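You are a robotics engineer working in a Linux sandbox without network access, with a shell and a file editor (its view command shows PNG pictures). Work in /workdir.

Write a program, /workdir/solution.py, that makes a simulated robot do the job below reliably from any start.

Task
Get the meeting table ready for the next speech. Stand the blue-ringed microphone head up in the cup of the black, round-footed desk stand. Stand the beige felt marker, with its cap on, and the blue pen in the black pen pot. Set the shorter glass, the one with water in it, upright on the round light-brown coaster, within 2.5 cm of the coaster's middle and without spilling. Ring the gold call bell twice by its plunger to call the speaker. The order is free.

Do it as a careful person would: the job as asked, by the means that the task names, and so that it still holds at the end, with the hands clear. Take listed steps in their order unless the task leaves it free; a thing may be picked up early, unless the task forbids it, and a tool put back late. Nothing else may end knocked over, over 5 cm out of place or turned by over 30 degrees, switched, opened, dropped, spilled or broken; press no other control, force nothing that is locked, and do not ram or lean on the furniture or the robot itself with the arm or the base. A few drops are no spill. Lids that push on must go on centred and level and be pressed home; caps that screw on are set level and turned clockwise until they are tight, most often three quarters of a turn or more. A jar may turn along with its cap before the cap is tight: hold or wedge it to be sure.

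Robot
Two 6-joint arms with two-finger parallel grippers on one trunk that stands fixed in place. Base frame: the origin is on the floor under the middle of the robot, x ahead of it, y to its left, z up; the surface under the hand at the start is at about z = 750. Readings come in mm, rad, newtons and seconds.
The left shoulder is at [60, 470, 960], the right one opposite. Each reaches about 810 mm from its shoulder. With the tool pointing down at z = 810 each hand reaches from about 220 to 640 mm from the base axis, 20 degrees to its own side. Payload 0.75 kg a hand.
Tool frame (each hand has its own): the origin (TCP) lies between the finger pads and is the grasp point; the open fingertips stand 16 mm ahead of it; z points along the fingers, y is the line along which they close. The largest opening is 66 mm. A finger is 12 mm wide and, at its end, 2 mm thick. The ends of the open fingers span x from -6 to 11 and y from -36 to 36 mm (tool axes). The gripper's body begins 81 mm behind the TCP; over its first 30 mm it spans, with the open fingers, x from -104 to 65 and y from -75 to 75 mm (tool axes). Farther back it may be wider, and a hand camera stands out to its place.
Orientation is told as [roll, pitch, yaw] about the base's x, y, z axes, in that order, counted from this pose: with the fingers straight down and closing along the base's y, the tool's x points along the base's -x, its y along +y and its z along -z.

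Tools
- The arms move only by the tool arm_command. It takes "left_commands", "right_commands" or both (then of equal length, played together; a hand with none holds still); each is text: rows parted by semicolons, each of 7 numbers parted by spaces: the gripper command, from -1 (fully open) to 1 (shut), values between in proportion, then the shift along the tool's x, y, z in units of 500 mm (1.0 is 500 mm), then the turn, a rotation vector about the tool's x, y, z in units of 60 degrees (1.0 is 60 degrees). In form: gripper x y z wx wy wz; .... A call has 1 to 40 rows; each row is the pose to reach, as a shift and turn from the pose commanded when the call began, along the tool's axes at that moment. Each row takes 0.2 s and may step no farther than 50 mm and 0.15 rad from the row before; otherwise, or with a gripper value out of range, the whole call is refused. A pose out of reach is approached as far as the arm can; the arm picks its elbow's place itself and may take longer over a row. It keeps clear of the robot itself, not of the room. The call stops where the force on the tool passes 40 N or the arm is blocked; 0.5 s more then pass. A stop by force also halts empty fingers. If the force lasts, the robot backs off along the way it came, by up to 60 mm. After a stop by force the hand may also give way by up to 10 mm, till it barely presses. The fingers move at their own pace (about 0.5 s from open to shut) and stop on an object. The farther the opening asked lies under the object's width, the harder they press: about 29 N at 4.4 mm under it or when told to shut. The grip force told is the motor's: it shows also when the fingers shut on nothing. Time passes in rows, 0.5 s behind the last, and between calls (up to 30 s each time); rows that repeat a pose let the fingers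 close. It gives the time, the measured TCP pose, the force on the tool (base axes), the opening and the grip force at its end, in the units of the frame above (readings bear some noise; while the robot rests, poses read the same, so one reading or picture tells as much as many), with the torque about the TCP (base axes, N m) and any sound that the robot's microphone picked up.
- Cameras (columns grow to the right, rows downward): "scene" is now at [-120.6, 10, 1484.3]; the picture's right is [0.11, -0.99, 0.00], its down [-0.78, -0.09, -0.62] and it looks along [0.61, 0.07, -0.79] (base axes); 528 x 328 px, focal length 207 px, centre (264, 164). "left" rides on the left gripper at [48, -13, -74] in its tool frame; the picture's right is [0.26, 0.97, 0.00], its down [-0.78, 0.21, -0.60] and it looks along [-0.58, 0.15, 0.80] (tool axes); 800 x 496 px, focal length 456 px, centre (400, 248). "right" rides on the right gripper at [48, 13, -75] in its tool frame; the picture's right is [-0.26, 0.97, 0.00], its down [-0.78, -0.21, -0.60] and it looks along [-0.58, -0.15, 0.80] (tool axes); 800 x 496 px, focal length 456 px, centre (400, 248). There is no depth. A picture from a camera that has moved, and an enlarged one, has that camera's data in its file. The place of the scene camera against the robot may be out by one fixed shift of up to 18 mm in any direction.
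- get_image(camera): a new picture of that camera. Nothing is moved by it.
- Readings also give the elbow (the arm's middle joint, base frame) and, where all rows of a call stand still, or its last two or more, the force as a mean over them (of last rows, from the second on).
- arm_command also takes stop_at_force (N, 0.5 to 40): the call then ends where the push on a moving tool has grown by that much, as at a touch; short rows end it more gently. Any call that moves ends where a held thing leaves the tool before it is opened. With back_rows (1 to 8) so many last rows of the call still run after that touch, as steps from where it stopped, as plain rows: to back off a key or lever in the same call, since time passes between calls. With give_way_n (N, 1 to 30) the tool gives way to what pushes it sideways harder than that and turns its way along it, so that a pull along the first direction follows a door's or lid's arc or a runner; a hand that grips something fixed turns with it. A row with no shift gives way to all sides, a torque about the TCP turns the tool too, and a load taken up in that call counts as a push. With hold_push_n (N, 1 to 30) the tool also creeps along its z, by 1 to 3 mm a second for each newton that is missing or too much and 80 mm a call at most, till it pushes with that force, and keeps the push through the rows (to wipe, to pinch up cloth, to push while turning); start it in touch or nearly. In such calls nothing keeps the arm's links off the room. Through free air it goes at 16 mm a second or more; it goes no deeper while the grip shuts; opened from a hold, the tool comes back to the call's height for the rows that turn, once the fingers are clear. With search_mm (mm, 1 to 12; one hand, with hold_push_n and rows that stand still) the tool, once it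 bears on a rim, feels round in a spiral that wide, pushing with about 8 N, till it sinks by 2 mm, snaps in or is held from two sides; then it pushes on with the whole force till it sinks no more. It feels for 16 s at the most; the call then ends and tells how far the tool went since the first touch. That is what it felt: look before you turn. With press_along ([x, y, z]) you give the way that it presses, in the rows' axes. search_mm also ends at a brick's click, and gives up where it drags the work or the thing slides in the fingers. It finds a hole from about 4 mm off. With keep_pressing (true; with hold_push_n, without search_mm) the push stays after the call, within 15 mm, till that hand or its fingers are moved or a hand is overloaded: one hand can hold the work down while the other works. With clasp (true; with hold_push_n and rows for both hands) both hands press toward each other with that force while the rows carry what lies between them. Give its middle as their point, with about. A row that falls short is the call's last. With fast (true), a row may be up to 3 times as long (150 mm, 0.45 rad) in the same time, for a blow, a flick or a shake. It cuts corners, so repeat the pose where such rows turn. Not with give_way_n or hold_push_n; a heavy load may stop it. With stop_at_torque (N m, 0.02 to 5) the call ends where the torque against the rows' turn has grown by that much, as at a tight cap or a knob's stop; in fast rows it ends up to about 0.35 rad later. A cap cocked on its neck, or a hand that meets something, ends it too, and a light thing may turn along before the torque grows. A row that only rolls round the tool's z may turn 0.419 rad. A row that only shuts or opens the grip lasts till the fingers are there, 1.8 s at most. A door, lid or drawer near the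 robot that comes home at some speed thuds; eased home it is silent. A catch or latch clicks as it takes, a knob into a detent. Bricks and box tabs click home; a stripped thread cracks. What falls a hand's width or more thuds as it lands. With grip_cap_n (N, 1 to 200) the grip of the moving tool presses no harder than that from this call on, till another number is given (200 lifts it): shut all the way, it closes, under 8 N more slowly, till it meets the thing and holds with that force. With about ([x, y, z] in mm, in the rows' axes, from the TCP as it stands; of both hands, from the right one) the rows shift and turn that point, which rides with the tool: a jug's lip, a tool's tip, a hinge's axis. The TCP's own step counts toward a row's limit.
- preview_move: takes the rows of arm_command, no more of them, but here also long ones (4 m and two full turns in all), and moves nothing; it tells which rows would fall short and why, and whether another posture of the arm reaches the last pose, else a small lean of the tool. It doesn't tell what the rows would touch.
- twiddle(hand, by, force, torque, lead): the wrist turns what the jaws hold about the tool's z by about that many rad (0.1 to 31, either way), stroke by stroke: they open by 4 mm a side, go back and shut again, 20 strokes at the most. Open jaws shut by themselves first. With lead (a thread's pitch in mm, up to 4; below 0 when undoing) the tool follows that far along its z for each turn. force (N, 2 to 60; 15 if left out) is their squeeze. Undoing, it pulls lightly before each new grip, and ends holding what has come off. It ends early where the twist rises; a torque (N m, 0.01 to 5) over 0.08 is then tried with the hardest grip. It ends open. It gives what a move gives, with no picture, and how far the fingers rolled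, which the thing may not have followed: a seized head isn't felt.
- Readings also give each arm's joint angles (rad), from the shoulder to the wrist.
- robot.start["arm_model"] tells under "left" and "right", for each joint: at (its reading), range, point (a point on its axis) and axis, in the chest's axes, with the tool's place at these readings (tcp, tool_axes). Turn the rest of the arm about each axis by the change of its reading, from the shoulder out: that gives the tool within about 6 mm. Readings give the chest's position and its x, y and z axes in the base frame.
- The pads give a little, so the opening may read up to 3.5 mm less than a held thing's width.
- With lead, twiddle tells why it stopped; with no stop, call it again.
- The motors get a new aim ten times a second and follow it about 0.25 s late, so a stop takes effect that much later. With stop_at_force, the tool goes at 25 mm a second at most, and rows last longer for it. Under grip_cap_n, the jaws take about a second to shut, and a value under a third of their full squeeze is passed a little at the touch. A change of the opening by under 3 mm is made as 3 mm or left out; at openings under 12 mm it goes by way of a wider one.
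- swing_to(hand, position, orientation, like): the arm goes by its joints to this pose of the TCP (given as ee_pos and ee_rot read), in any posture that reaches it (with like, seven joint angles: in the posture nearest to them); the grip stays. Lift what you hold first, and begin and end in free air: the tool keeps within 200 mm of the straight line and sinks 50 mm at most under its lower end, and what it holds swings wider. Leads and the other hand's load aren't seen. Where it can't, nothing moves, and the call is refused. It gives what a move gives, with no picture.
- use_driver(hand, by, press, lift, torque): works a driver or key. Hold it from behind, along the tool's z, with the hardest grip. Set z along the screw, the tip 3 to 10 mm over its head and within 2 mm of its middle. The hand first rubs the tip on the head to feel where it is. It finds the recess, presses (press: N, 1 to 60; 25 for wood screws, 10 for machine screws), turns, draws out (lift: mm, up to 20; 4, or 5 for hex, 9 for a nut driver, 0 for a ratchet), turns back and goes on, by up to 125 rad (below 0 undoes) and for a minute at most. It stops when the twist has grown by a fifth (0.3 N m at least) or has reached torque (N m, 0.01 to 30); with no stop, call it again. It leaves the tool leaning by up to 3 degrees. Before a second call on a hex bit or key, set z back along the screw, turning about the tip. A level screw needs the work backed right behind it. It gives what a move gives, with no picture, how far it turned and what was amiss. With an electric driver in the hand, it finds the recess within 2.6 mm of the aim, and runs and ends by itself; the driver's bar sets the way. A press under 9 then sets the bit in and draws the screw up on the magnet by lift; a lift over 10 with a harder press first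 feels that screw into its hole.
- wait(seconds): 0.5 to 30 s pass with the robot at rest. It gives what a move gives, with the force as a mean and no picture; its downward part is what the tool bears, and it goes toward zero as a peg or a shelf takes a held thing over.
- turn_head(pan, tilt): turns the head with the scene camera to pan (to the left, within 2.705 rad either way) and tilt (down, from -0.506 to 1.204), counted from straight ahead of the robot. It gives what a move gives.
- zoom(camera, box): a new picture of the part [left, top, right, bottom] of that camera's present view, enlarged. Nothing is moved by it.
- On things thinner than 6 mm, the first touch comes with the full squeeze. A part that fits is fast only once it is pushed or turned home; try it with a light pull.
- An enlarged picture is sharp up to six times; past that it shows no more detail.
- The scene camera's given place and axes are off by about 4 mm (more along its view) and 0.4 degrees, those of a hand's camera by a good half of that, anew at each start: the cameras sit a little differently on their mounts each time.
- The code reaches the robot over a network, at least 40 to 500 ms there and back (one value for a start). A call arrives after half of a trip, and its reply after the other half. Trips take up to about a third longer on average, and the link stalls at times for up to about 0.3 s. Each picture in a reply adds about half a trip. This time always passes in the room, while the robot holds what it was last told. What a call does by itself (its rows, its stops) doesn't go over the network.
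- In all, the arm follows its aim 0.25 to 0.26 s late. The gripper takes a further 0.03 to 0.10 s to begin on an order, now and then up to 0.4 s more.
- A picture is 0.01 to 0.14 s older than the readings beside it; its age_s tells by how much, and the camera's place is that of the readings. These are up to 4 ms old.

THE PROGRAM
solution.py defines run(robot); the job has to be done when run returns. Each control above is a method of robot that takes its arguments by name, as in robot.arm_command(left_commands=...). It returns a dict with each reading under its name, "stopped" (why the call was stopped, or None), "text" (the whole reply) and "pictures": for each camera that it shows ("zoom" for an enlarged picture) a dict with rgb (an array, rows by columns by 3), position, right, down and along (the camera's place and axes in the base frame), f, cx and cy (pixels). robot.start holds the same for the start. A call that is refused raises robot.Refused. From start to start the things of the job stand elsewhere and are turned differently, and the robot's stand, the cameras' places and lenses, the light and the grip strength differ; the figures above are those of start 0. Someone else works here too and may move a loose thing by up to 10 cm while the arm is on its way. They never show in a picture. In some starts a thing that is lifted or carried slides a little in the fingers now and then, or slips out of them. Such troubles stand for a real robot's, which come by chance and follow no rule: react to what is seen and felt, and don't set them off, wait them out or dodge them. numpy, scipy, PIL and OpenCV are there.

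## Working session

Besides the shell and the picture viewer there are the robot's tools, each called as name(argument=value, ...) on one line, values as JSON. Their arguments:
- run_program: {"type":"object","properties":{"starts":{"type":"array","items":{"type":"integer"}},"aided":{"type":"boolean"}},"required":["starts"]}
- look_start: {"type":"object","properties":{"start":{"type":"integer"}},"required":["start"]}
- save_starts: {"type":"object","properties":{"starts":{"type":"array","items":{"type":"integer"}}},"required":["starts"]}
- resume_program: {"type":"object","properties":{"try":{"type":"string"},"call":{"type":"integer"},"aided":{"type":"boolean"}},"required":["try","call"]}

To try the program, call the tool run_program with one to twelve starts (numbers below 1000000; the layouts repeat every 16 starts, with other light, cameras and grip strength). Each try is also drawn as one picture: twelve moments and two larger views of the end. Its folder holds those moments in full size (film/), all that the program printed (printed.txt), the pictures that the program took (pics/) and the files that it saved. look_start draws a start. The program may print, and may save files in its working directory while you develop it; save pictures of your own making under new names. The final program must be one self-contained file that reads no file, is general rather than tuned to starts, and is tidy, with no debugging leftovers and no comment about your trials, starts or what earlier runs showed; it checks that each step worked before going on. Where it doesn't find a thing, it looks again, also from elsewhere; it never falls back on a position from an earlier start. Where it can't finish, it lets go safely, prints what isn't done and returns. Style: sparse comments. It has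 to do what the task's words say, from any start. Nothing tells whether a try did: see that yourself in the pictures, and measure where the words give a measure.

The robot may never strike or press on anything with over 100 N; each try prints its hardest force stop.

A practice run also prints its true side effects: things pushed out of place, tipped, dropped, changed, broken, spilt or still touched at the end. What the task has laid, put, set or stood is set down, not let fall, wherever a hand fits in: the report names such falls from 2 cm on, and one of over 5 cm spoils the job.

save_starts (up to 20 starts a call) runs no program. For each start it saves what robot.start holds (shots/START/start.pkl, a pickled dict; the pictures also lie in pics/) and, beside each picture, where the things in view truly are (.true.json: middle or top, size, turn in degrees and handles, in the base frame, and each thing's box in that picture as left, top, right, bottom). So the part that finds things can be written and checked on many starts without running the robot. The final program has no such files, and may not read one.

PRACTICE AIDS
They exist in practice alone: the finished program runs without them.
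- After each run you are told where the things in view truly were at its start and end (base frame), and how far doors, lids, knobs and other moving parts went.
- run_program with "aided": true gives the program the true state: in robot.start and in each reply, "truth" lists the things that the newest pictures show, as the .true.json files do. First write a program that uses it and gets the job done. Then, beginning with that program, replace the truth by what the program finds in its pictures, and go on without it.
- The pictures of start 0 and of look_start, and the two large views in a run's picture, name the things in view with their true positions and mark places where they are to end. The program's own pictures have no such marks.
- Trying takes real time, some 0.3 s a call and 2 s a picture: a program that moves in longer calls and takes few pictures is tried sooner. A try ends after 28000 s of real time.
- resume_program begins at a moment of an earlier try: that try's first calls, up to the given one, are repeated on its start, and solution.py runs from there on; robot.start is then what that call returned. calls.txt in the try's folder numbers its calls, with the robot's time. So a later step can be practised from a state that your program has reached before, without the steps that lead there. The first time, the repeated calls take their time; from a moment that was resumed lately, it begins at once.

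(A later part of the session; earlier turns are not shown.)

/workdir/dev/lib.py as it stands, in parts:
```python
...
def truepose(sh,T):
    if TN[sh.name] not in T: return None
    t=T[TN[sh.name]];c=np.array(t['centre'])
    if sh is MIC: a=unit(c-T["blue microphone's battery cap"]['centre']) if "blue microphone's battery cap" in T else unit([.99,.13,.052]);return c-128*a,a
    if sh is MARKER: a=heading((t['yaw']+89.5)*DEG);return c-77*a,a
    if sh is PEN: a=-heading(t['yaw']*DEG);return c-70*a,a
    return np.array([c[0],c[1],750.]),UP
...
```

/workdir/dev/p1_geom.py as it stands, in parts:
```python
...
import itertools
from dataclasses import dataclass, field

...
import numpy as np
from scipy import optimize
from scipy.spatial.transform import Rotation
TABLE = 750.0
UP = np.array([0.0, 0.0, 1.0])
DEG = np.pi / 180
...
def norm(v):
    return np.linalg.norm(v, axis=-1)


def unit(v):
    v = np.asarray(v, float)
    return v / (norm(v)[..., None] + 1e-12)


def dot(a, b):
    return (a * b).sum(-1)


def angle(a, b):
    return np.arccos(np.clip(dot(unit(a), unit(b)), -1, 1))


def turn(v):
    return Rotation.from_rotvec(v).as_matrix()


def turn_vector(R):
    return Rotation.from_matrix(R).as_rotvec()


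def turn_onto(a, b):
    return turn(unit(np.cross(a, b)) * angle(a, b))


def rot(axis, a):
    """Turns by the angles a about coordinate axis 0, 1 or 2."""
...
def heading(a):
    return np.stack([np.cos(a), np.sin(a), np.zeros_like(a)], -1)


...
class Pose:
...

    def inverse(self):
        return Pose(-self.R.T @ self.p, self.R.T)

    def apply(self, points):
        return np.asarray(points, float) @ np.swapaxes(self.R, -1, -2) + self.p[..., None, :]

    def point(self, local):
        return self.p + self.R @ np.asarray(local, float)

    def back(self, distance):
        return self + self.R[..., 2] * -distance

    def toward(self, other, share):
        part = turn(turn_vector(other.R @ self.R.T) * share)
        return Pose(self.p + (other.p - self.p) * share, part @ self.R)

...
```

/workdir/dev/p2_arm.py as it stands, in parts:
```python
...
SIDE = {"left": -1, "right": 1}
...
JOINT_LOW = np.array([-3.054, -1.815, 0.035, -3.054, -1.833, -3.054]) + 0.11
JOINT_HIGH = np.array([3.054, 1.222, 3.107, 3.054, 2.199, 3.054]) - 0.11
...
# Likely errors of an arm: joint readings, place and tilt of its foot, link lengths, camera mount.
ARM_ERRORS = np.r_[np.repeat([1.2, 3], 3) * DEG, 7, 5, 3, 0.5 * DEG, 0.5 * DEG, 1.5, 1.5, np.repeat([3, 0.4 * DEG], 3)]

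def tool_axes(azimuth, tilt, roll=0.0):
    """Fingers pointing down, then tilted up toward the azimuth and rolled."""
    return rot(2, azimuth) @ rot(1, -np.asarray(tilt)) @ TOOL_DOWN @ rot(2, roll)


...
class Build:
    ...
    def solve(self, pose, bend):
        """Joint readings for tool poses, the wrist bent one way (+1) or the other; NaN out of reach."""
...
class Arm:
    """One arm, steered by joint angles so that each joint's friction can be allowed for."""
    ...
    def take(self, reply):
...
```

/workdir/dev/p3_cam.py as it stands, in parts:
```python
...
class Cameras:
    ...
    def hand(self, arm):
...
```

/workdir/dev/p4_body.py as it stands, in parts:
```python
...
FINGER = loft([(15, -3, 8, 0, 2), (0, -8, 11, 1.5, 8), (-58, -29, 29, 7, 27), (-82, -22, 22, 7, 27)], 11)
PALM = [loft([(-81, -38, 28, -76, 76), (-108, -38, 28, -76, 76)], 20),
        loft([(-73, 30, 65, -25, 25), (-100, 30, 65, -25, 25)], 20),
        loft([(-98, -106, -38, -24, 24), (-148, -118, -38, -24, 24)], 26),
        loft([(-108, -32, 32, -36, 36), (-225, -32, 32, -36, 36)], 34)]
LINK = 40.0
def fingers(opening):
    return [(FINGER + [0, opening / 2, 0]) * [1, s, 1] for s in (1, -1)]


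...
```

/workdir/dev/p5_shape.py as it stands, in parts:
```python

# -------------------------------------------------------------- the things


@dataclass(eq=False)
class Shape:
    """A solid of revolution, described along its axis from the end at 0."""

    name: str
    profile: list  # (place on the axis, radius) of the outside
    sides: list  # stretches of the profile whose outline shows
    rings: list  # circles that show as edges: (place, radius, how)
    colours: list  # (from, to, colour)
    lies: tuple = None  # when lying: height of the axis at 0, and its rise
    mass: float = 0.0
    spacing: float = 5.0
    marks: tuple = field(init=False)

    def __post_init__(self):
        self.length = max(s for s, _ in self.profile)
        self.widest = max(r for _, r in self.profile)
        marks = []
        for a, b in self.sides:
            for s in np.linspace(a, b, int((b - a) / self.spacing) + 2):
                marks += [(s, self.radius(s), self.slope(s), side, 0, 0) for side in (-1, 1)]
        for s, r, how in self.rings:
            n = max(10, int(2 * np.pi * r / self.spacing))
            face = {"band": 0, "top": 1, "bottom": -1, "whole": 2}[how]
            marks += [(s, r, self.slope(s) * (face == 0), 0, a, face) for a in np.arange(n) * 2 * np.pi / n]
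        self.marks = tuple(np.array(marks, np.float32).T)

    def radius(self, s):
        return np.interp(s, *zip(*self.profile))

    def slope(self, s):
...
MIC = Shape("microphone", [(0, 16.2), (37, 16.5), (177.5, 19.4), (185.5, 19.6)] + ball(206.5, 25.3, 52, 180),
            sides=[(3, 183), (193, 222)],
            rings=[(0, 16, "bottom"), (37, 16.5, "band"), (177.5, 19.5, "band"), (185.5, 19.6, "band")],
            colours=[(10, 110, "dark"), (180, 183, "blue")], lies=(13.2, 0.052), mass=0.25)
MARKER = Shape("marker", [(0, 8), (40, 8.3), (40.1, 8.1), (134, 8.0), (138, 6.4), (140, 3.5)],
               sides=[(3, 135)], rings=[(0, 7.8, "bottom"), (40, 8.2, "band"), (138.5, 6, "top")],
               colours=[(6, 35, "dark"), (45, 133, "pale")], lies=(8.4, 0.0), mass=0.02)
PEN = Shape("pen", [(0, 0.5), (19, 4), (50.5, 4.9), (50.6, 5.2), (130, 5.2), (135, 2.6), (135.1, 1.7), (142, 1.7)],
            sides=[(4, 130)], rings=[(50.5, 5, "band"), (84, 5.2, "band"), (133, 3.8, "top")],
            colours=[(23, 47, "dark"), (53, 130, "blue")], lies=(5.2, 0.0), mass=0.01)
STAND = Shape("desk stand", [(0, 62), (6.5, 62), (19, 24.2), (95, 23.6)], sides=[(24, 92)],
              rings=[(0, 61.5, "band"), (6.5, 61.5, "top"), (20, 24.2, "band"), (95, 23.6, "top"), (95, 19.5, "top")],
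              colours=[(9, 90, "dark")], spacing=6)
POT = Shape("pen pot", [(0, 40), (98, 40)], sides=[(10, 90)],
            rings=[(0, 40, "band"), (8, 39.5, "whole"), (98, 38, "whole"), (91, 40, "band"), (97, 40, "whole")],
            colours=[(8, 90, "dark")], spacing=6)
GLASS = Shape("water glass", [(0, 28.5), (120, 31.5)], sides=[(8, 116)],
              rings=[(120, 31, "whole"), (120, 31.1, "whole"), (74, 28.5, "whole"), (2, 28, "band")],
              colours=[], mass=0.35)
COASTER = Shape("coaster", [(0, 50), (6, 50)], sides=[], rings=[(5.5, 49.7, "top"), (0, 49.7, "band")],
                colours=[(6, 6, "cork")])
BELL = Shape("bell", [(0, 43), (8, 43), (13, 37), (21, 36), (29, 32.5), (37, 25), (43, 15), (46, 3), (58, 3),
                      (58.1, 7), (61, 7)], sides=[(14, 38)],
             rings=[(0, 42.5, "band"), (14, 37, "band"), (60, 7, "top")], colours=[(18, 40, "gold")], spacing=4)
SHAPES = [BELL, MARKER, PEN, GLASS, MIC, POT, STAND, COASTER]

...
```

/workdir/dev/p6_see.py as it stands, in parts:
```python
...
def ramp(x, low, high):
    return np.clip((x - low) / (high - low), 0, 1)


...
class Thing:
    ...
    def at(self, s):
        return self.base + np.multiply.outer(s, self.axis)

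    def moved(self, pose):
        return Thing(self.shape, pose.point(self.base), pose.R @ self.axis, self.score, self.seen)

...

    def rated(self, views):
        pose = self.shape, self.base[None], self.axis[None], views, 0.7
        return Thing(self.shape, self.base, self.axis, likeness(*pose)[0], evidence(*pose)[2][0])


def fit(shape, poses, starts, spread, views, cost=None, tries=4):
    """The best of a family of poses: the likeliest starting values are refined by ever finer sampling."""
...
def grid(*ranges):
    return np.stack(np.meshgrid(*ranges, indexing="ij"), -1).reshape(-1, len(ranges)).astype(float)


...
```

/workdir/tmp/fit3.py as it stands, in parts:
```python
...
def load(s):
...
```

```bash
cd /workdir
sed -i 's/0.5 \* DEG, 0.5 \* DEG, 1.5, 1.5,/0.5 * DEG, 0.5 * DEG, 1.0, 1.0,/' dev/p2_arm.py
sed -i 's/^from scipy import optimize/from scipy import ndimage, optimize, spatial/' dev/p1_geom.py
python - <<'E'
s=open('dev/p5_shape.py').read()
s=s.replace('''    spacing: float = 5.0
    marks: tuple = field(init=False)
''','''    spacing: float = 5.0
    hollow: tuple = (0, 0)  # floor and radius of its inside
''')
s=s.replace('''        self.marks = tuple(np.array(marks, np.float32).T)
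''','''        self.marks = tuple(np.array(marks, np.float32).T)
        s, r = np.meshgrid(np.arange(-FAR, self.length + FAR), np.arange(self.widest + FAR), indexing="ij")
        solid = (s >= 0) & (s <= self.length) & (r <= self.radius(s)) & ((s <= self.hollow[0]) | (r >= self.hollow[1]))
        self.distances = ndimage.distance_transform_edt(~solid)
''')
s=s.replace('''@dataclass(eq=False)
class Shape''','''FAR = 90


@dataclass(eq=False)
class Shape''').replace("the things\n\n\nFAR","the things\n\nFAR")
s=s.replace('colours=[(9, 90, "dark")], spacing=6)','colours=[(9, 90, "dark")], spacing=6, hollow=(20, 19.5))')
s=s.replace('colours=[(8, 90, "dark")], spacing=6)','colours=[(8, 90, "dark")], spacing=6, hollow=(4, 37))')
s=s.replace("SHAPES = [BELL, MARKER, PEN, GLASS, MIC, POT, STAND, COASTER]",'''SHAPES = [POT, STAND, COASTER, BELL, GLASS, MIC, MARKER, PEN]
HOME = {MARKER: POT, PEN: POT, GLASS: COASTER, MIC: STAND}''')
open('dev/p5_shape.py','w').write(s)
s=open('dev/p1_geom.py').read().replace("import dataclass, field","import dataclass")
s=s.replace('''    def inverse(self):''','''    def __getitem__(self, index):
        return Pose(self.p[index], self.R[index])

    def inverse(self):''')
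open('dev/p1_geom.py','w').write(s)
s=open('dev/p6_see.py').read()
s=s.replace('''    def rated(self, views):''','''    def distance(self, points):
        """From each point to the thing's surface, up to FAR."""
        d, table = points - self.base, self.shape.distances
        s = d @ self.axis
        r = np.sqrt(np.maximum(dot(d, d) - s * s, 0))
        return table[np.clip(s + FAR + 0.5, 0, table.shape[0] - 1).astype(int),
                     np.minimum(r + 0.5, table.shape[1] - 1).astype(int)]

    def balls(self):
        s = np.linspace(0, self.shape.length, 13)
        return self.at(s), self.shape.radius(s)

    def rated(self, views):''')
s+='''

def adrift(thing, views, spread, starts=None, frame=np.eye(3), pivot=None):
    """A thing in any pose near a given one.

    It may shift along and turn about the frame's axes; spread tells how far that is likely.
    """
    pivot = thing.at(thing.shape.length / 2) if pivot is None else pivot
    spread = np.array(spread, float)

    def poses(x):
        R = turn(x[:, 3:] @ frame.T)
        return pivot + R @ (thing.base - pivot) + np.einsum("nij,nj->ni", R, x[:, :3] @ frame.T), R @ thing.axis

    return fit(thing.shape, poses, np.zeros((1, 6)) if starts is None else starts,
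               np.minimum(spread, np.repeat([2.5, 0.025], 3)), views,
               cost=lambda x: 0.015 * np.log1p((x / spread) ** 2).sum(-1), tries=3)


def in_fingers(arm, views):
    """The held thing, which may have slid along its axis or swivelled between the pads."""
    tool, held = arm.pose, arm.held
    thing = held.moved(tool)
    frame = np.array([thing.axis, tool.R[:, 1], np.cross(thing.axis, tool.R[:, 1])]).T
    starts = grid(np.arange(-45, 46, 5), [0], [-4, 0, 4], [0], np.arange(-90, 91, 2) * DEG, [0])
    pivot = thing.at((tool.point([2, 0, 5]) - thing.base) @ thing.axis)
    return adrift(thing, views, [10, 1.5, 4, 0.001, 0.2, 0.025], starts, frame, pivot)


def in_pot(shape, pot, views):
    """A pen or marker standing in the pot, either end down, leaning any way."""
    floor, room = pot.at(POT.hollow[0] + shape.widest / 3), POT.hollow[1] - shape.widest
    spots = grid(*[np.arange(-30, 31, 6)] * 2)
    feet, tops = spots[norm(spots) < room + 3], room * heading(np.arange(0, 360, 9) * DEG)[:, :2]
    starts = np.array([[*foot, *top] for foot in feet for top in np.vstack([tops, tops[::3] / 2])])

    def cost(x):
        return 0.02 * (np.maximum(norm(x[:, :2]) - room - 3, 0) + np.maximum(norm(x[:, 2:]) - room - 3, 0))

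    def poses(x, sign):
        up = unit(np.c_[x[:, 2:] - x[:, :2], np.full(len(x), POT.length - POT.hollow[0])])
        return floor + np.c_[x[:, :2], np.zeros(len(x))] + up * shape.length * (sign < 0), up * sign

    return max((fit(shape, lambda x: poses(x, sign), starts, np.full(4, 3.0), views, cost, tries=2)
                for sign in (1, -1)), key=lambda thing: thing.score)
'''
open('dev/p6_see.py','w').write(s)
E
cat > dev/p7_plan.py <<'E'


# ---------------------------------------------------------------- planning

TRAVEL_HEIGHT = TABLE + 135
PLATFORM_EDGE, PLATFORM_TOP = 215.0, 840.0
CAMERA = np.array([48.0, 0.0, -75.0])
SIGHT = unit([-0.5, 0.0, 0.86])
PADS = np.array([2.5, 0.0, 0.0])


def hand_points(opening):
    return np.vstack(fingers(opening) + PALM)


def body(arm, q, opening, held=None):
    """The arm, and what it holds, as balls: their middles for each set of joint angles, and radii."""
    links, local = arm.true.links(q), hand_points(opening)
    radii = np.zeros(len(local))
    if held:
        middles, sizes = held.balls()
        local, radii = np.vstack([local, middles]), np.r_[radii, sizes]
    share = np.linspace(0, 1, 7)[:, None]
    bars = [a[..., None, :] + share * (b - a)[..., None, :]
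            for a, b in ((links.wrist, links.elbow), (links.elbow, (links.elbow + links.shoulder) / 2))]
    return np.concatenate([links.tool.apply(local)] + bars, -2), np.r_[radii, np.full(14, LINK)]


def room(points, radii, things):
    least = np.full(points.shape[:-2], float(FAR))
    for thing in things:
        least = np.minimum(least, (thing.distance(points) - radii).min(-1))
    return least


def apart(points, radii, others, other_radii):
    """The least gap between two sets of balls."""
    gaps, nearest = spatial.cKDTree(others).query(points, distance_upper_bound=200)
    return (np.minimum(gaps, 200) - np.r_[other_radii, 0][nearest] - radii).min(-1)


def headroom(points, radii, tcp):
    """Height over the robot's platform and over low things that may lie around the fingertips."""
    floor = TABLE + np.clip(0.4 * (norm(points[..., :2] - tcp[..., None, :2]) - 26), 0, 42)
    return (points[..., 2] - radii - np.where(points[..., 0] < PLATFORM_EDGE, PLATFORM_TOP, floor)).min(-1)


def strain(arm, q):
    """A cost for postures in which the arm is unsteady; infinite for those it must not take."""
    with np.errstate(invalid="ignore"):
        bend = np.abs(q[..., 4])
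        allowed = np.all((q > JOINT_LOW) & (q < JOINT_HIGH), -1) & (bend > 13 * DEG) & (q[..., 2] > 30 * DEG)
        cost = (3 * ramp(q[..., 2], 70 * DEG, 30 * DEG) ** 2 + 1.5 * ramp(bend, 35 * DEG, 13 * DEG) ** 2
                + 0.5 * ramp(np.abs(q[..., 3]), 80 * DEG, 170 * DEG) + 0.3 * ramp(np.abs(q[..., 5]), 2.6, 3.0))
    return np.where(allowed, cost, np.inf)


@dataclass
class Route:
    """Tool poses joined by straight moves, the joint angles at the first, and the cost of it all."""

    arm: Arm
    poses: list
    q: np.ndarray
    cost: float


def routes(arm, stages, opening, things, costs=0.0, held=None, target=None, least=5.0, keep=1):
    """The cheapest of many candidate routes. Each stage holds one pose for each candidate."""
    shares = np.linspace(0, 1, 4)[1:]
    p = np.stack([stages[0].p] + [a.p + s * (b.p - a.p) for a, b in zip(stages, stages[1:]) for s in shares], 1)
    R = np.stack([stages[0].R] + [a.toward(b, s).R for a, b in zip(stages, stages[1:]) for s in shares], 1)
    found = []
    for bend in (1, -1):
        q = arm.true.solve(Pose(p, R), bend)
        cost = costs + strain(arm, q).max(1)
        smooth = np.all(np.abs(np.nan_to_num(np.diff(q, axis=1))) < 0.7, axis=(1, 2))
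        usable = np.flatnonzero(np.isfinite(cost) & smooth)
        usable = usable[np.argsort(cost[usable])[:120]]
        if not len(usable):
            continue
        points, radii = body(arm, q[usable], opening)
        gap = room(points, radii, things).min(1)
        fits = headroom(points, radii, p[usable]).min(1) > 0
        if target:
            distances = target.distance(points).min(1)
            fits &= (distances.min(-1) > 0) & (distances[:, 2 * len(FINGER):].min(-1) > 8)
        if held:
            middles, sizes = held.balls()
            others = [t for t in things if t.shape is not HOME[held.shape]]
            gap = np.minimum(gap, room(Pose(p, R)[usable].apply(middles), sizes, others).min(1) + 3)
        for i, g in zip(usable[fits & (gap > least)], gap[fits & (gap > least)]):
            found.append(Route(arm, [s[i] for s in stages], q[i, 0], cost[i] + 3 * ramp(g, 28, 4) ** 2))
    return sorted(found, key=lambda route: route.cost)[:keep]


def aloft(poses, opening, held=None, height=TRAVEL_HEIGHT + 12):
    """The same poses, raised till all of the hand and its load is at travelling height."""
    lowest = poses.apply(hand_points(opening))[..., 2].min(-1)
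    if held:
        middles, sizes = held.balls()
        lowest = np.minimum(lowest, (poses.apply(middles)[..., 2] - sizes).min(-1))
    return poses + UP * np.maximum(height - lowest, 1)[..., None]


def rod_grasps(thing, opening):
    """Tool poses that take a lying thing near the end that is to be on top, and their costs."""
    shape, R, spots, costs = thing.shape, [], [], []
    if shape is MIC:
        ends, slants = [(-1, 158, 0.0)], np.arange(70, 111, 10)
    else:
        ends, slants = [(-1, shape.length - 27, 0.0), (1, 28, 0.25)], np.arange(35, 91, 5)
    for (down, s, dislike), slant, lean, flip in itertools.product(ends, slants, (0, -12, 12, -24, 24), (1, -1)):
        along = thing.axis * down
        side = turn(along * lean * DEG) @ unit(np.cross(along, UP))
        z = np.cos(slant * DEG) * along + np.sin(slant * DEG) * np.cross(along, side)
        R.append(np.array([np.cross(side * flip, z), side * flip, z]).T)
        spots.append(thing.at(s))
        costs.append(dislike + (abs(lean) / 10) ** 1.3 + 0.5 * (abs(slant - (80 if shape is MIC else 60)) / 25) ** 2)
    R = np.array(R)
    poses = Pose(np.array(spots) - R @ PADS, R)
    lowest = poses.apply(np.vstack(fingers(opening)))[..., 2].min(-1)
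    return poses.back((np.maximum(TABLE + 1.0 - lowest, 0) / -R[:, 2, 2])[:, None]), np.array(costs)


def glass_grasps(glass):
    azimuth, tilt, roll = grid(np.arange(-120, 121, 10), np.arange(40, 66, 5), [0, 180]).T
    R = tool_axes(azimuth * DEG, tilt * DEG, roll * DEG)
    return Pose(glass.at(66) - R @ (PADS - [0, 0, 1]), R), 0.3 * np.abs(tilt - 52) / 12


def low_end(held):
    """Which end of a held thing is to go down, and which way along its axis is then up."""
    if held.shape in (MIC, GLASS) or norm(held.at(0)) > norm(held.at(held.shape.length)):
        return held.at(0), held.axis
    return held.at(held.shape.length), -held.axis


def stood(held, foot, up, azimuths):
    """Tool poses that stand the held thing on a spot."""
    end, axis = low_end(held)
    R = turn_onto(UP, up) @ rot(2, azimuths) @ turn_onto(axis, UP)
    return Pose(foot - R @ end, R)


def watch_poses(spot, distance):
    """Tool poses whose camera looks at a spot, and the directions in which it looks."""
    azimuth, tilt, roll = grid(np.arange(-150, 151, 15), np.arange(-15, 91, 15), [0, 90, 180, 270]).T
    R = tool_axes(azimuth * DEG, tilt * DEG, roll * DEG)
    return Pose(spot - R @ SIGHT * distance - R @ CAMERA, R), R @ SIGHT
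E
python - <<'E'
s=open('/workdir/dev/p1_geom.py').read()
s=s.replace("part = turn(turn_vector(other.R @ self.R.T) * share)","part = turn(turn_vector(other.R @ np.swapaxes(self.R, -1, -2)) * share)")
open('/workdir/dev/p1_geom.py','w').write(s)
E
cat > tmp/t.py <<'E'
exec(open('dev/lib.py').read())
class FR: pass
for s in range(16):
    r=FR();r.start=pickle.load(open(f'shots/{s}/start.pkl','rb'));arms=[Arm(r,h) for h in SIDE];T={}
    for c in ['scene','left','right']:
        for t in json.load(open(f'shots/{s}/pics/000_{c}.true.json'))['things']:
            if 'centre' in t: T[t['name']]=t
    W={sh:Thing(sh,*truepose(sh,T)) for sh in SHAPES if truepose(sh,T)}
    out=[]
    for sh in (MARKER,PEN,GLASS,MIC):
        if sh not in W: continue
        th=W[sh];others=[t for t in W.values() if t is not th];t0=time.time()
        op={MARKER:40,PEN:34,MIC:62,GLASS:66}[sh]
        if sh is GLASS: g,c=glass_grasps(th);pre=g.back(60)
        else: g,c=rod_grasps(th,op);pre=g+UP*40
        R=sorted([x for a in arms for x in routes(a,[aloft(pre,op),pre,g],op,others,c,target=th)],key=lambda r:r.cost)
        out.append('%s '%sh.name[:3]+(('%s %.1f t%2.0f '%(R[0].arm.hand[0],R[0].cost,np.degrees(angle(R[0].poses[-1].R[:,2],-UP)))+str(np.degrees(R[0].q).round().astype(int))) if R else 'NONE'))
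    print(s,*out,sep=' | ')
print(time.time()-t0)
E
python tmp/t.py
```

```text
0 | mar l 0.3 t25 [ 43  21  93 -25  53  67] | pen r 2.4 t 0 [42 37 62  0 80 45] | wat l 0.0 t50 [47 32 86 60 45 89] | mic r 0.0 t 7 [34 16 98  3 72 25]
1 | mar l 0.3 t30 [ 45  20  96 -32  50  74] | pen r 4.0 t24 [ 37  39  61   4  55 -88] | wat r 0.0 t50 [ 73  37  78 -45  91 123] | mic r 0.3 t 7 [34 16 98  3 72 25]
2 | mar l 1.6 t 0 [  29   45   48    0   87 -140] | pen r 3.2 t16 [ 36  46  47   2  72 -57] | wat l 0.0 t50 [ 78  31  87 -59  56 101] | mic r 0.0 t 7 [34 16 98  3 72 25]
3 | mar l 0.2 t30 [ 50  27  86 -32  56  75] | pen r 2.3 t16 [ 42  42  55 -11  72  97] | wat l 0.0 t50 [49 31 88 61 43 89] | mic r 0.0 t 7 [ 28  12 104   3  71  19]
4 | mar l 0.3 t30 [ 45  20  96 -32  50  74] | pen r 5.6 t12 [35 46 46 12 89 -7] | wat r 0.0 t50 [ 71  37  77 -49  83 116] | mic r 0.0 t 7 [34 16 98  3 72 25]
5 | mar l 0.3 t30 [ 45  20  96 -32  50  74] | pen r 2.7 t16 [ 37  44  50  -1  70 -46] | wat r 0.0 t50 [ 72  40  71 -41  98 127] | mic r 1.3 t 7 [34 16 98  3 72 25]
6 | mar l 0.2 t30 [ 45  33  75 -29  58  68] | pen r 0.8 t40 [ 48  42  62 -37  53  65] | wat r 0.0 t50 [ 74  40  72 -45  93 122] | mic r 0.0 t 7 [25 20 92  2 75 17]
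7 | mar l 0.2 t30 [ 50  27  86 -32  56  75] | pen r 0.8 t 0 [40 36 64  0 79 50] | wat r 0.0 t50 [ 69  37  77 -37 100 134] | mic r 0.6 t 7 [ 28  12 104   3  71  19]
8 | mar l 0.3 t30 [ 45  20  96 -32  50  74] | pen r 0.6 t10 [41 34 68 -6 69 34] | wat r 0.0 t50 [ 73  40  72 -40  99 128] | mic r 0.6 t 7 [34 16 98  3 72 25]
9 | mar l 0.3 t30 [ 45  20  96 -32  50  74] | pen r 2.5 t12 [  38   40   58    7   73 -127] | wat l 0.0 t50 [49 34 82 58 52 86] | mic r 0.0 t 7 [34 16 98  3 72 25]
10 | mar l 0.3 t30 [ 45  20  96 -32  50  74] | pen r 0.9 t20 [ 37  31  76  11  55 149] | wat l 0.0 t50 [50 36 79 57 44 95] | mic r 0.0 t 7 [34 16 98  3 72 25]
11 | mar l 0.2 t30 [ 50  27  86 -32  56  75] | pen r 2.7 t12 [ 34  42  54  -9  75 137] | wat l 0.0 t50 [49 34 82 58 52 86] | mic r 0.0 t 7 [ 28  12 104   3  71  19]
12 | mar l 0.3 t30 [ 45  20  96 -32  50  74] | pen r 1.5 t20 [37 30 77  2 53 -5] | wat l 0.0 t50 [47 30 89 61 44 87] | mic r 0.0 t 7 [34 16 98  3 72 25]
13 | mar l 0.3 t30 [ 45  20  96 -32  50  74] | pen r 0.3 t40 [ 60  43  60 -40  62  78] | wat r 0.0 t50 [ 66  30  90 -52  75 -63] | mic r 1.1 t13 [  39    6  114   -9   50 -143]
14 | mar l 0.2 t30 [ 50  27  86 -32  56  75] | pen r 0.2 t15 [ 43  17  97 -11  54  44] | wat r 0.0 t50 [ 61  32  85 -58  59 -79] | mic r 0.0 t 7 [ 28  12 104   3  71  19]
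15 | mar l 0.3 t30 [ 45  20  96 -32  50  74] | pen r 2.1 t 0 [ 38  48  43   0  89 -76] | wat l 0.0 t50 [45 34 82 58 47 90] | mic r 0.0 t 7 [34 16 98  3 72 25]
0.06774401664733887
```

```bash
cd /workdir; ls dev runs; wc -l dev/*.py; cat dev/p1_geom.py dev/p2_arm.py
```

```text
dev:
build.py
explore2.py
lib.py
p1_geom.py
p2_arm.py
p3_cam.py
p4_body.py
p5_shape.py
p6_see.py
p7_plan.py
x_collect.py

runs:
002_start0
003_start1
003_start2
003_start3
003_start6
004_start0
005_start0
005_start4
005_start7
    6 dev/build.py
   67 dev/explore2.py
   28 dev/lib.py
  108 dev/p1_geom.py
  209 dev/p2_arm.py
  211 dev/p3_cam.py
   34 dev/p4_body.py
   96 dev/p5_shape.py
  240 dev/p6_see.py
  150 dev/p7_plan.py
   47 dev/x_collect.py
 1196 total
"""Gets the meeting table ready: bell, marker, pen, water glass and microphone.

Lengths are in mm and angles in rad, in the robot's base frame.
"""

import contextlib
import copy
import itertools
from dataclasses import dataclass

import cv2
import numpy as np
from scipy import ndimage, optimize, spatial
from scipy.spatial.transform import Rotation

TABLE = 750.0
UP = np.array([0.0, 0.0, 1.0])
DEG = np.pi / 180


class Setback(Exception):
    """A step did not work out; it may be tried again."""


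# ---------------------------------------------------------------- geometry


def norm(v):
    return np.linalg.norm(v, axis=-1)


def unit(v):
    v = np.asarray(v, float)
    return v / (norm(v)[..., None] + 1e-12)


def dot(a, b):
    return (a * b).sum(-1)


def angle(a, b):
    return np.arccos(np.clip(dot(unit(a), unit(b)), -1, 1))


def turn(v):
    return Rotation.from_rotvec(v).as_matrix()


def turn_vector(R):
    return Rotation.from_matrix(R).as_rotvec()


def turn_onto(a, b):
    return turn(unit(np.cross(a, b)) * angle(a, b))


def rot(axis, a):
    """Turns by the angles a about coordinate axis 0, 1 or 2."""
    i, j = (axis + 1) % 3, (axis + 2) % 3
    R = np.zeros(np.shape(a) + (3, 3))
    R[..., axis, axis] = 1
    R[..., i, i] = R[..., j, j] = np.cos(a)
    R[..., j, i] = np.sin(a)
    R[..., i, j] = -np.sin(a)
    return R


def heading(a):
    return np.stack([np.cos(a), np.sin(a), np.zeros_like(a)], -1)


def across(axis):
    a = unit(np.cross(axis, [1.0, 0, 0] if abs(axis[0]) < 0.8 else [0, 1.0, 0]))
    return a, np.cross(axis, a)


@dataclass
class Pose:
    p: np.ndarray
    R: np.ndarray

    def __matmul__(self, other):
        return Pose(self.p + self.R @ other.p, self.R @ other.R)

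    def __add__(self, shift):
        return Pose(self.p + shift, self.R)

    def __getitem__(self, index):
        return Pose(self.p[index], self.R[index])

    def inverse(self):
        return Pose(-self.R.T @ self.p, self.R.T)

    def apply(self, points):
        return np.asarray(points, float) @ np.swapaxes(self.R, -1, -2) + self.p[..., None, :]

    def point(self, local):
        return self.p + self.R @ np.asarray(local, float)

    def back(self, distance):
        return self + self.R[..., 2] * -distance

    def toward(self, other, share):
        part = turn(turn_vector(other.R @ np.swapaxes(self.R, -1, -2)) * share)
        return Pose(self.p + (other.p - self.p) * share, part @ self.R)

    def nudged(self, d):
        return Pose(self.p + d[:3], turn(d[3:]) @ self.R)


# -------------------------------------------------------------------- arms

SIDE = {"left": -1, "right": 1}
TOOL_DOWN = np.diag([-1.0, 1.0, -1.0])
JOINT_LOW = np.array([-3.054, -1.815, 0.035, -3.054, -1.833, -3.054]) + 0.11
JOINT_HIGH = np.array([3.054, 1.222, 3.107, 3.054, 2.199, 3.054]) - 0.11
OPEN = 66.0

# How far each joint trails its command as it rises and as it falls,
# unloaded and for each N m that it bears.
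LAG = np.array([[-0.14, -0.30, -0.10, -0.15, -0.22, -0.25], [0.14, 0.70, -0.15, 0.15, 0.22, 0.2]]) * DEG
LAG_PER_LOAD = np.array([[0, 0.10, 0.04, 0.7, 0.3, 0.3], [0, 0.28, 0.30, 0.9, 0.5, 0.5]]) * DEG

# Likely errors of an arm: joint readings, place and tilt of its foot, link lengths, camera mount.
ARM_ERRORS = np.r_[np.repeat([1.2, 3], 3) * DEG, 7, 5, 3, 0.5 * DEG, 0.5 * DEG, 1.0, 1.0, np.repeat([3, 0.4 * DEG], 3)]


def tool_axes(azimuth, tilt, roll=0.0):
    """Fingers pointing down, then tilted up toward the azimuth and rolled."""
    return rot(2, azimuth) @ rot(1, -np.asarray(tilt)) @ TOOL_DOWN @ rot(2, roll)


@dataclass
class Links:
    shoulder: np.ndarray
    elbow: np.ndarray
    wrist: np.ndarray
    tool: Pose
    axes: list

    def torques(self, payload):
        pivots = [self.shoulder] * 2 + [self.elbow] + [self.wrist] * 3
        masses = [(1, 0.8, (self.shoulder + self.elbow) / 2), (2, 0.6, (self.elbow + self.wrist) / 2),
                  (5, 0.8, self.wrist + self.tool.R @ [-10, 0, 70]), (5, payload, self.tool.p)]
        return np.stack([sum(9.8e-3 * kg * dot(np.cross(UP, at - pivots[j]), self.axes[j])
                             for last, kg, at in masses if j <= last) for j in range(6)], -1)


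class Build:
    """An arm's kinematics, for one set of joint readings or for many at once."""

    def __init__(self, side, errors=ARM_ERRORS * 0):
        self.side, self.offset, self.mount = side, errors[:6], errors[13:]
        self.foot = Pose([60, -470 * side, 960] + errors[6:9], turn([*errors[9:11], 0]))
        self.upper, self.fore, self.hand = np.array([59.5, 0, 300 + errors[11]]), 300 + errors[12], 199.7

    def links(self, q):
        q, side = q + self.offset, self.side
        waist = self.foot.R @ rot(2, side * q[..., 0])
        fore = waist @ rot(1, q[..., 1] + q[..., 2])
        rolled = fore @ rot(2, side * q[..., 3])
        R = rolled @ rot(1, q[..., 4]) @ rot(2, side * q[..., 5])
        elbow = self.foot.p + waist @ rot(1, q[..., 1]) @ self.upper
        wrist = elbow + fore[..., 2] * self.fore
        axes = [side * waist[..., 2], waist[..., 1], waist[..., 1],
                side * fore[..., 2], rolled[..., 1], side * R[..., 2]]
        return Links(np.broadcast_to(self.foot.p, wrist.shape), elbow, wrist,
                     Pose(wrist + R[..., 2] * self.hand, R), axes)

    def tool(self, q):
        return self.links(q).tool

    def solve(self, pose, bend):
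        """Joint readings for tool poses, the wrist bent one way (+1) or the other; NaN out of reach."""
        w = (pose.p - self.hand * pose.R[..., 2] - self.foot.p) @ self.foot.R
        upper, crook, side = norm(self.upper), np.arctan2(self.upper[0], self.upper[2]), self.side
        waist = np.arctan2(w[..., 1], w[..., 0])
        elbow = np.arccos(np.clip((dot(w, w) - upper**2 - self.fore**2) / (2 * upper * self.fore), -1, 1))
        lean = np.arctan2(norm(w[..., :2]), w[..., 2])
        lean = lean - np.arctan2(self.fore * np.sin(elbow), upper + self.fore * np.cos(elbow))
        M = np.swapaxes(self.foot.R @ rot(2, waist) @ rot(1, lean + elbow), -1, -2) @ pose.R
        q = np.stack([side * waist, lean - crook, elbow + crook,
                      side * np.arctan2(bend * M[..., 1, 2], bend * M[..., 0, 2]),
                      bend * np.arccos(np.clip(M[..., 2, 2], -1, 1)),
                      side * np.arctan2(bend * M[..., 2, 1], -bend * M[..., 2, 0])], -1)
        return np.where(norm(w)[..., None] < upper + self.fore, q - self.offset, np.nan)


class Arm:
    """One arm, steered by joint angles so that each joint's friction can be allowed for."""

    def __init__(self, robot, hand):
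        self.robot, self.hand, self.side = robot, hand, SIDE[hand]
        self.told = self.true = Build(self.side)
        self.bias = np.zeros((2, 6))
        self.held = None
        self.opening = OPEN
        self.heard = []
        self.take(robot.start)
        self.command = self.q

    def take(self, reply):
        self.q = np.delete(np.array(reply[self.hand + "_joint angles"], float), 2)
        R = Rotation.from_euler("xyz", reply[self.hand + "_ee_rot"]).as_matrix() @ TOOL_DOWN
        finer = self.told.solve(Pose(np.array(reply[self.hand + "_ee_pos"], float), R), 1)[:3]
        if np.all(np.abs(finer - self.q[:3]) < 0.003):
            self.q[:3] = finer
        self.width = float(reply[self.hand + "_width"])
        self.heard += [line[6:].strip() for line in reply["text"].split("\n") if line.startswith("heard:")]

    @property
    def pose(self):
        return self.true.tool(self.q)

    def aim(self, q, way):
        """The command that brings the joints to these readings, moving this way (-1 to 1)."""
        load = self.told.links(q).torques(self.held.shape.mass if self.held else 0.0)
        rising, falling = LAG + LAG_PER_LOAD * load + self.bias
        return q - (rising + falling) / 2 - way * (rising - falling) / 2

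    def learn(self, q, way):
        for row, moved in zip(self.bias, (way > 0, way < 0)):
            row += moved * np.clip(self.q - q, -0.008, 0.008) * [0.3, 0.5, 0.35, 0.2, 0.2, 0.2]
        self.bias[:] = np.clip(self.bias, -0.015, 0.015)

    def play(self, commands, **options):
        """Sends joint commands as rows of tool poses."""
        steps = []
        for a, b in zip([self.command] + commands[:-1], commands):
            one, other = self.told.tool(a), self.told.tool(b)
            n = int(max(norm(other.p - one.p) / 45, norm(turn_vector(other.R @ one.R.T)) / 0.13)) + 1
            steps += list(np.linspace(a, b, n + 1)[1:])
        for first in range(0, len(steps), 40):
            origin, rows = self.told.tool(self.command).inverse(), []
            for q in steps[first:first + 40]:
                step = origin @ self.told.tool(q)
                row = [1 - 2 * self.opening / OPEN, *step.p / 500, *turn_vector(step.R) / (60 * DEG)]
                rows.append(" ".join(f"{v:.6f}" for v in row))
            reply = self.robot.arm_command(**{self.hand + "_commands": ";".join(rows)}, **options)
            self.take(reply)
            self.command = q
            self.check(reply)

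    def send(self, command):
        pose = self.told.tool(command)
        reply = self.robot.swing_to(
            hand=self.hand, position=pose.p.tolist(), like=np.insert(command, 2, 0.0).tolist(),
            orientation=Rotation.from_matrix(pose.R @ TOOL_DOWN).as_euler("xyz").tolist())
        self.take(reply)
        self.command = command
        return reply

    def check(self, reply):
        """After a stop the command is not known, so it is set to where the arm is."""
        if reply["stopped"]:
            self.command = self.q
            with contextlib.suppress(self.robot.Refused):
                self.send(self.aim(self.q, 0))
            raise Setback(f"the {self.hand} arm was {reply['stopped'][:120]}")

    def swing(self, q):
        way = np.sign(q - self.q) * (np.abs(q - self.q) > 0.05)
        try:
            self.check(self.send(self.aim(q, way)))
        except self.robot.Refused as refusal:
            raise Setback(f"a swing of the {self.hand} arm was refused: {refusal}") from None
        self.learn(q, way)

    def rest(self):
        """Takes the strain off the joints, so that they do not creep."""
        self.play([self.aim(self.q, 0)])

    def grip(self, opening):
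        self.opening = float(np.clip(opening, 0, OPEN))
        self.play([self.command] * 3)
        return self.width

    def commands(self, path):
        """Commands along a path, each joint's friction taken up before it has to turn."""
        way, commands = np.zeros(6), []
        for a, b in zip(path, path[1:]):
            new = np.where(np.abs(b - a) > 0.02 * DEG, np.sign(b - a), way)
            if np.any(new[:3] != way[:3]):
                commands.append(self.aim(a, np.where(new == way, way, 0.8 * new)))
            way = new
            commands.append(self.aim(b, way))
        return commands, way

    def line(self, goal, step, start=None):
        """Joint angles along the straight way to a tool pose, slowing toward its end."""
        start = self.q if start is None else start
        here = self.true.tool(start)
        n = int(max(norm(goal.p - here.p), 250 * norm(turn_vector(goal.R @ here.R.T))) / step) + 1
        shares = np.r_[np.arange(1, n), n - 0.35, n] / n
        path = np.array([start] + [self.true.solve(here.toward(goal, s), np.sign(start[4])) for s in shares])
        if not np.all(np.abs(np.diff(path, axis=0)) < 0.6):
            raise Setback(f"the {self.hand} arm cannot go that way")
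        return path

    def glide(self, goal, step=10.0, free=True):
        """Moves in a straight line; if it may touch something (not free), the push stays on."""
        path = self.line(goal, step)
        commands, way = self.commands(path)
        self.play(commands + commands[-1:] * 2 + [self.aim(path[-1], 0)] * free)
        if free:
            self.learn(path[-1], way * ((path[-1] - path[0]) * way > 0.4 * DEG))

    def reach(self, goal, within=1.0, point=(0, 0, 0), step=10.0):
        """Goes straight to a pose, then corrects till the tool's given point is where it should be."""
        self.glide(goal, step)
        for _ in range(6):
            here = self.pose
            miss = goal.point(point) - here.point(point)
            askew = norm(turn_vector(goal.R @ here.R.T)) > 1.2 * DEG
            if norm(miss) < within and not askew:
                break
            self.glide(goal if askew else here + miss, step)
```

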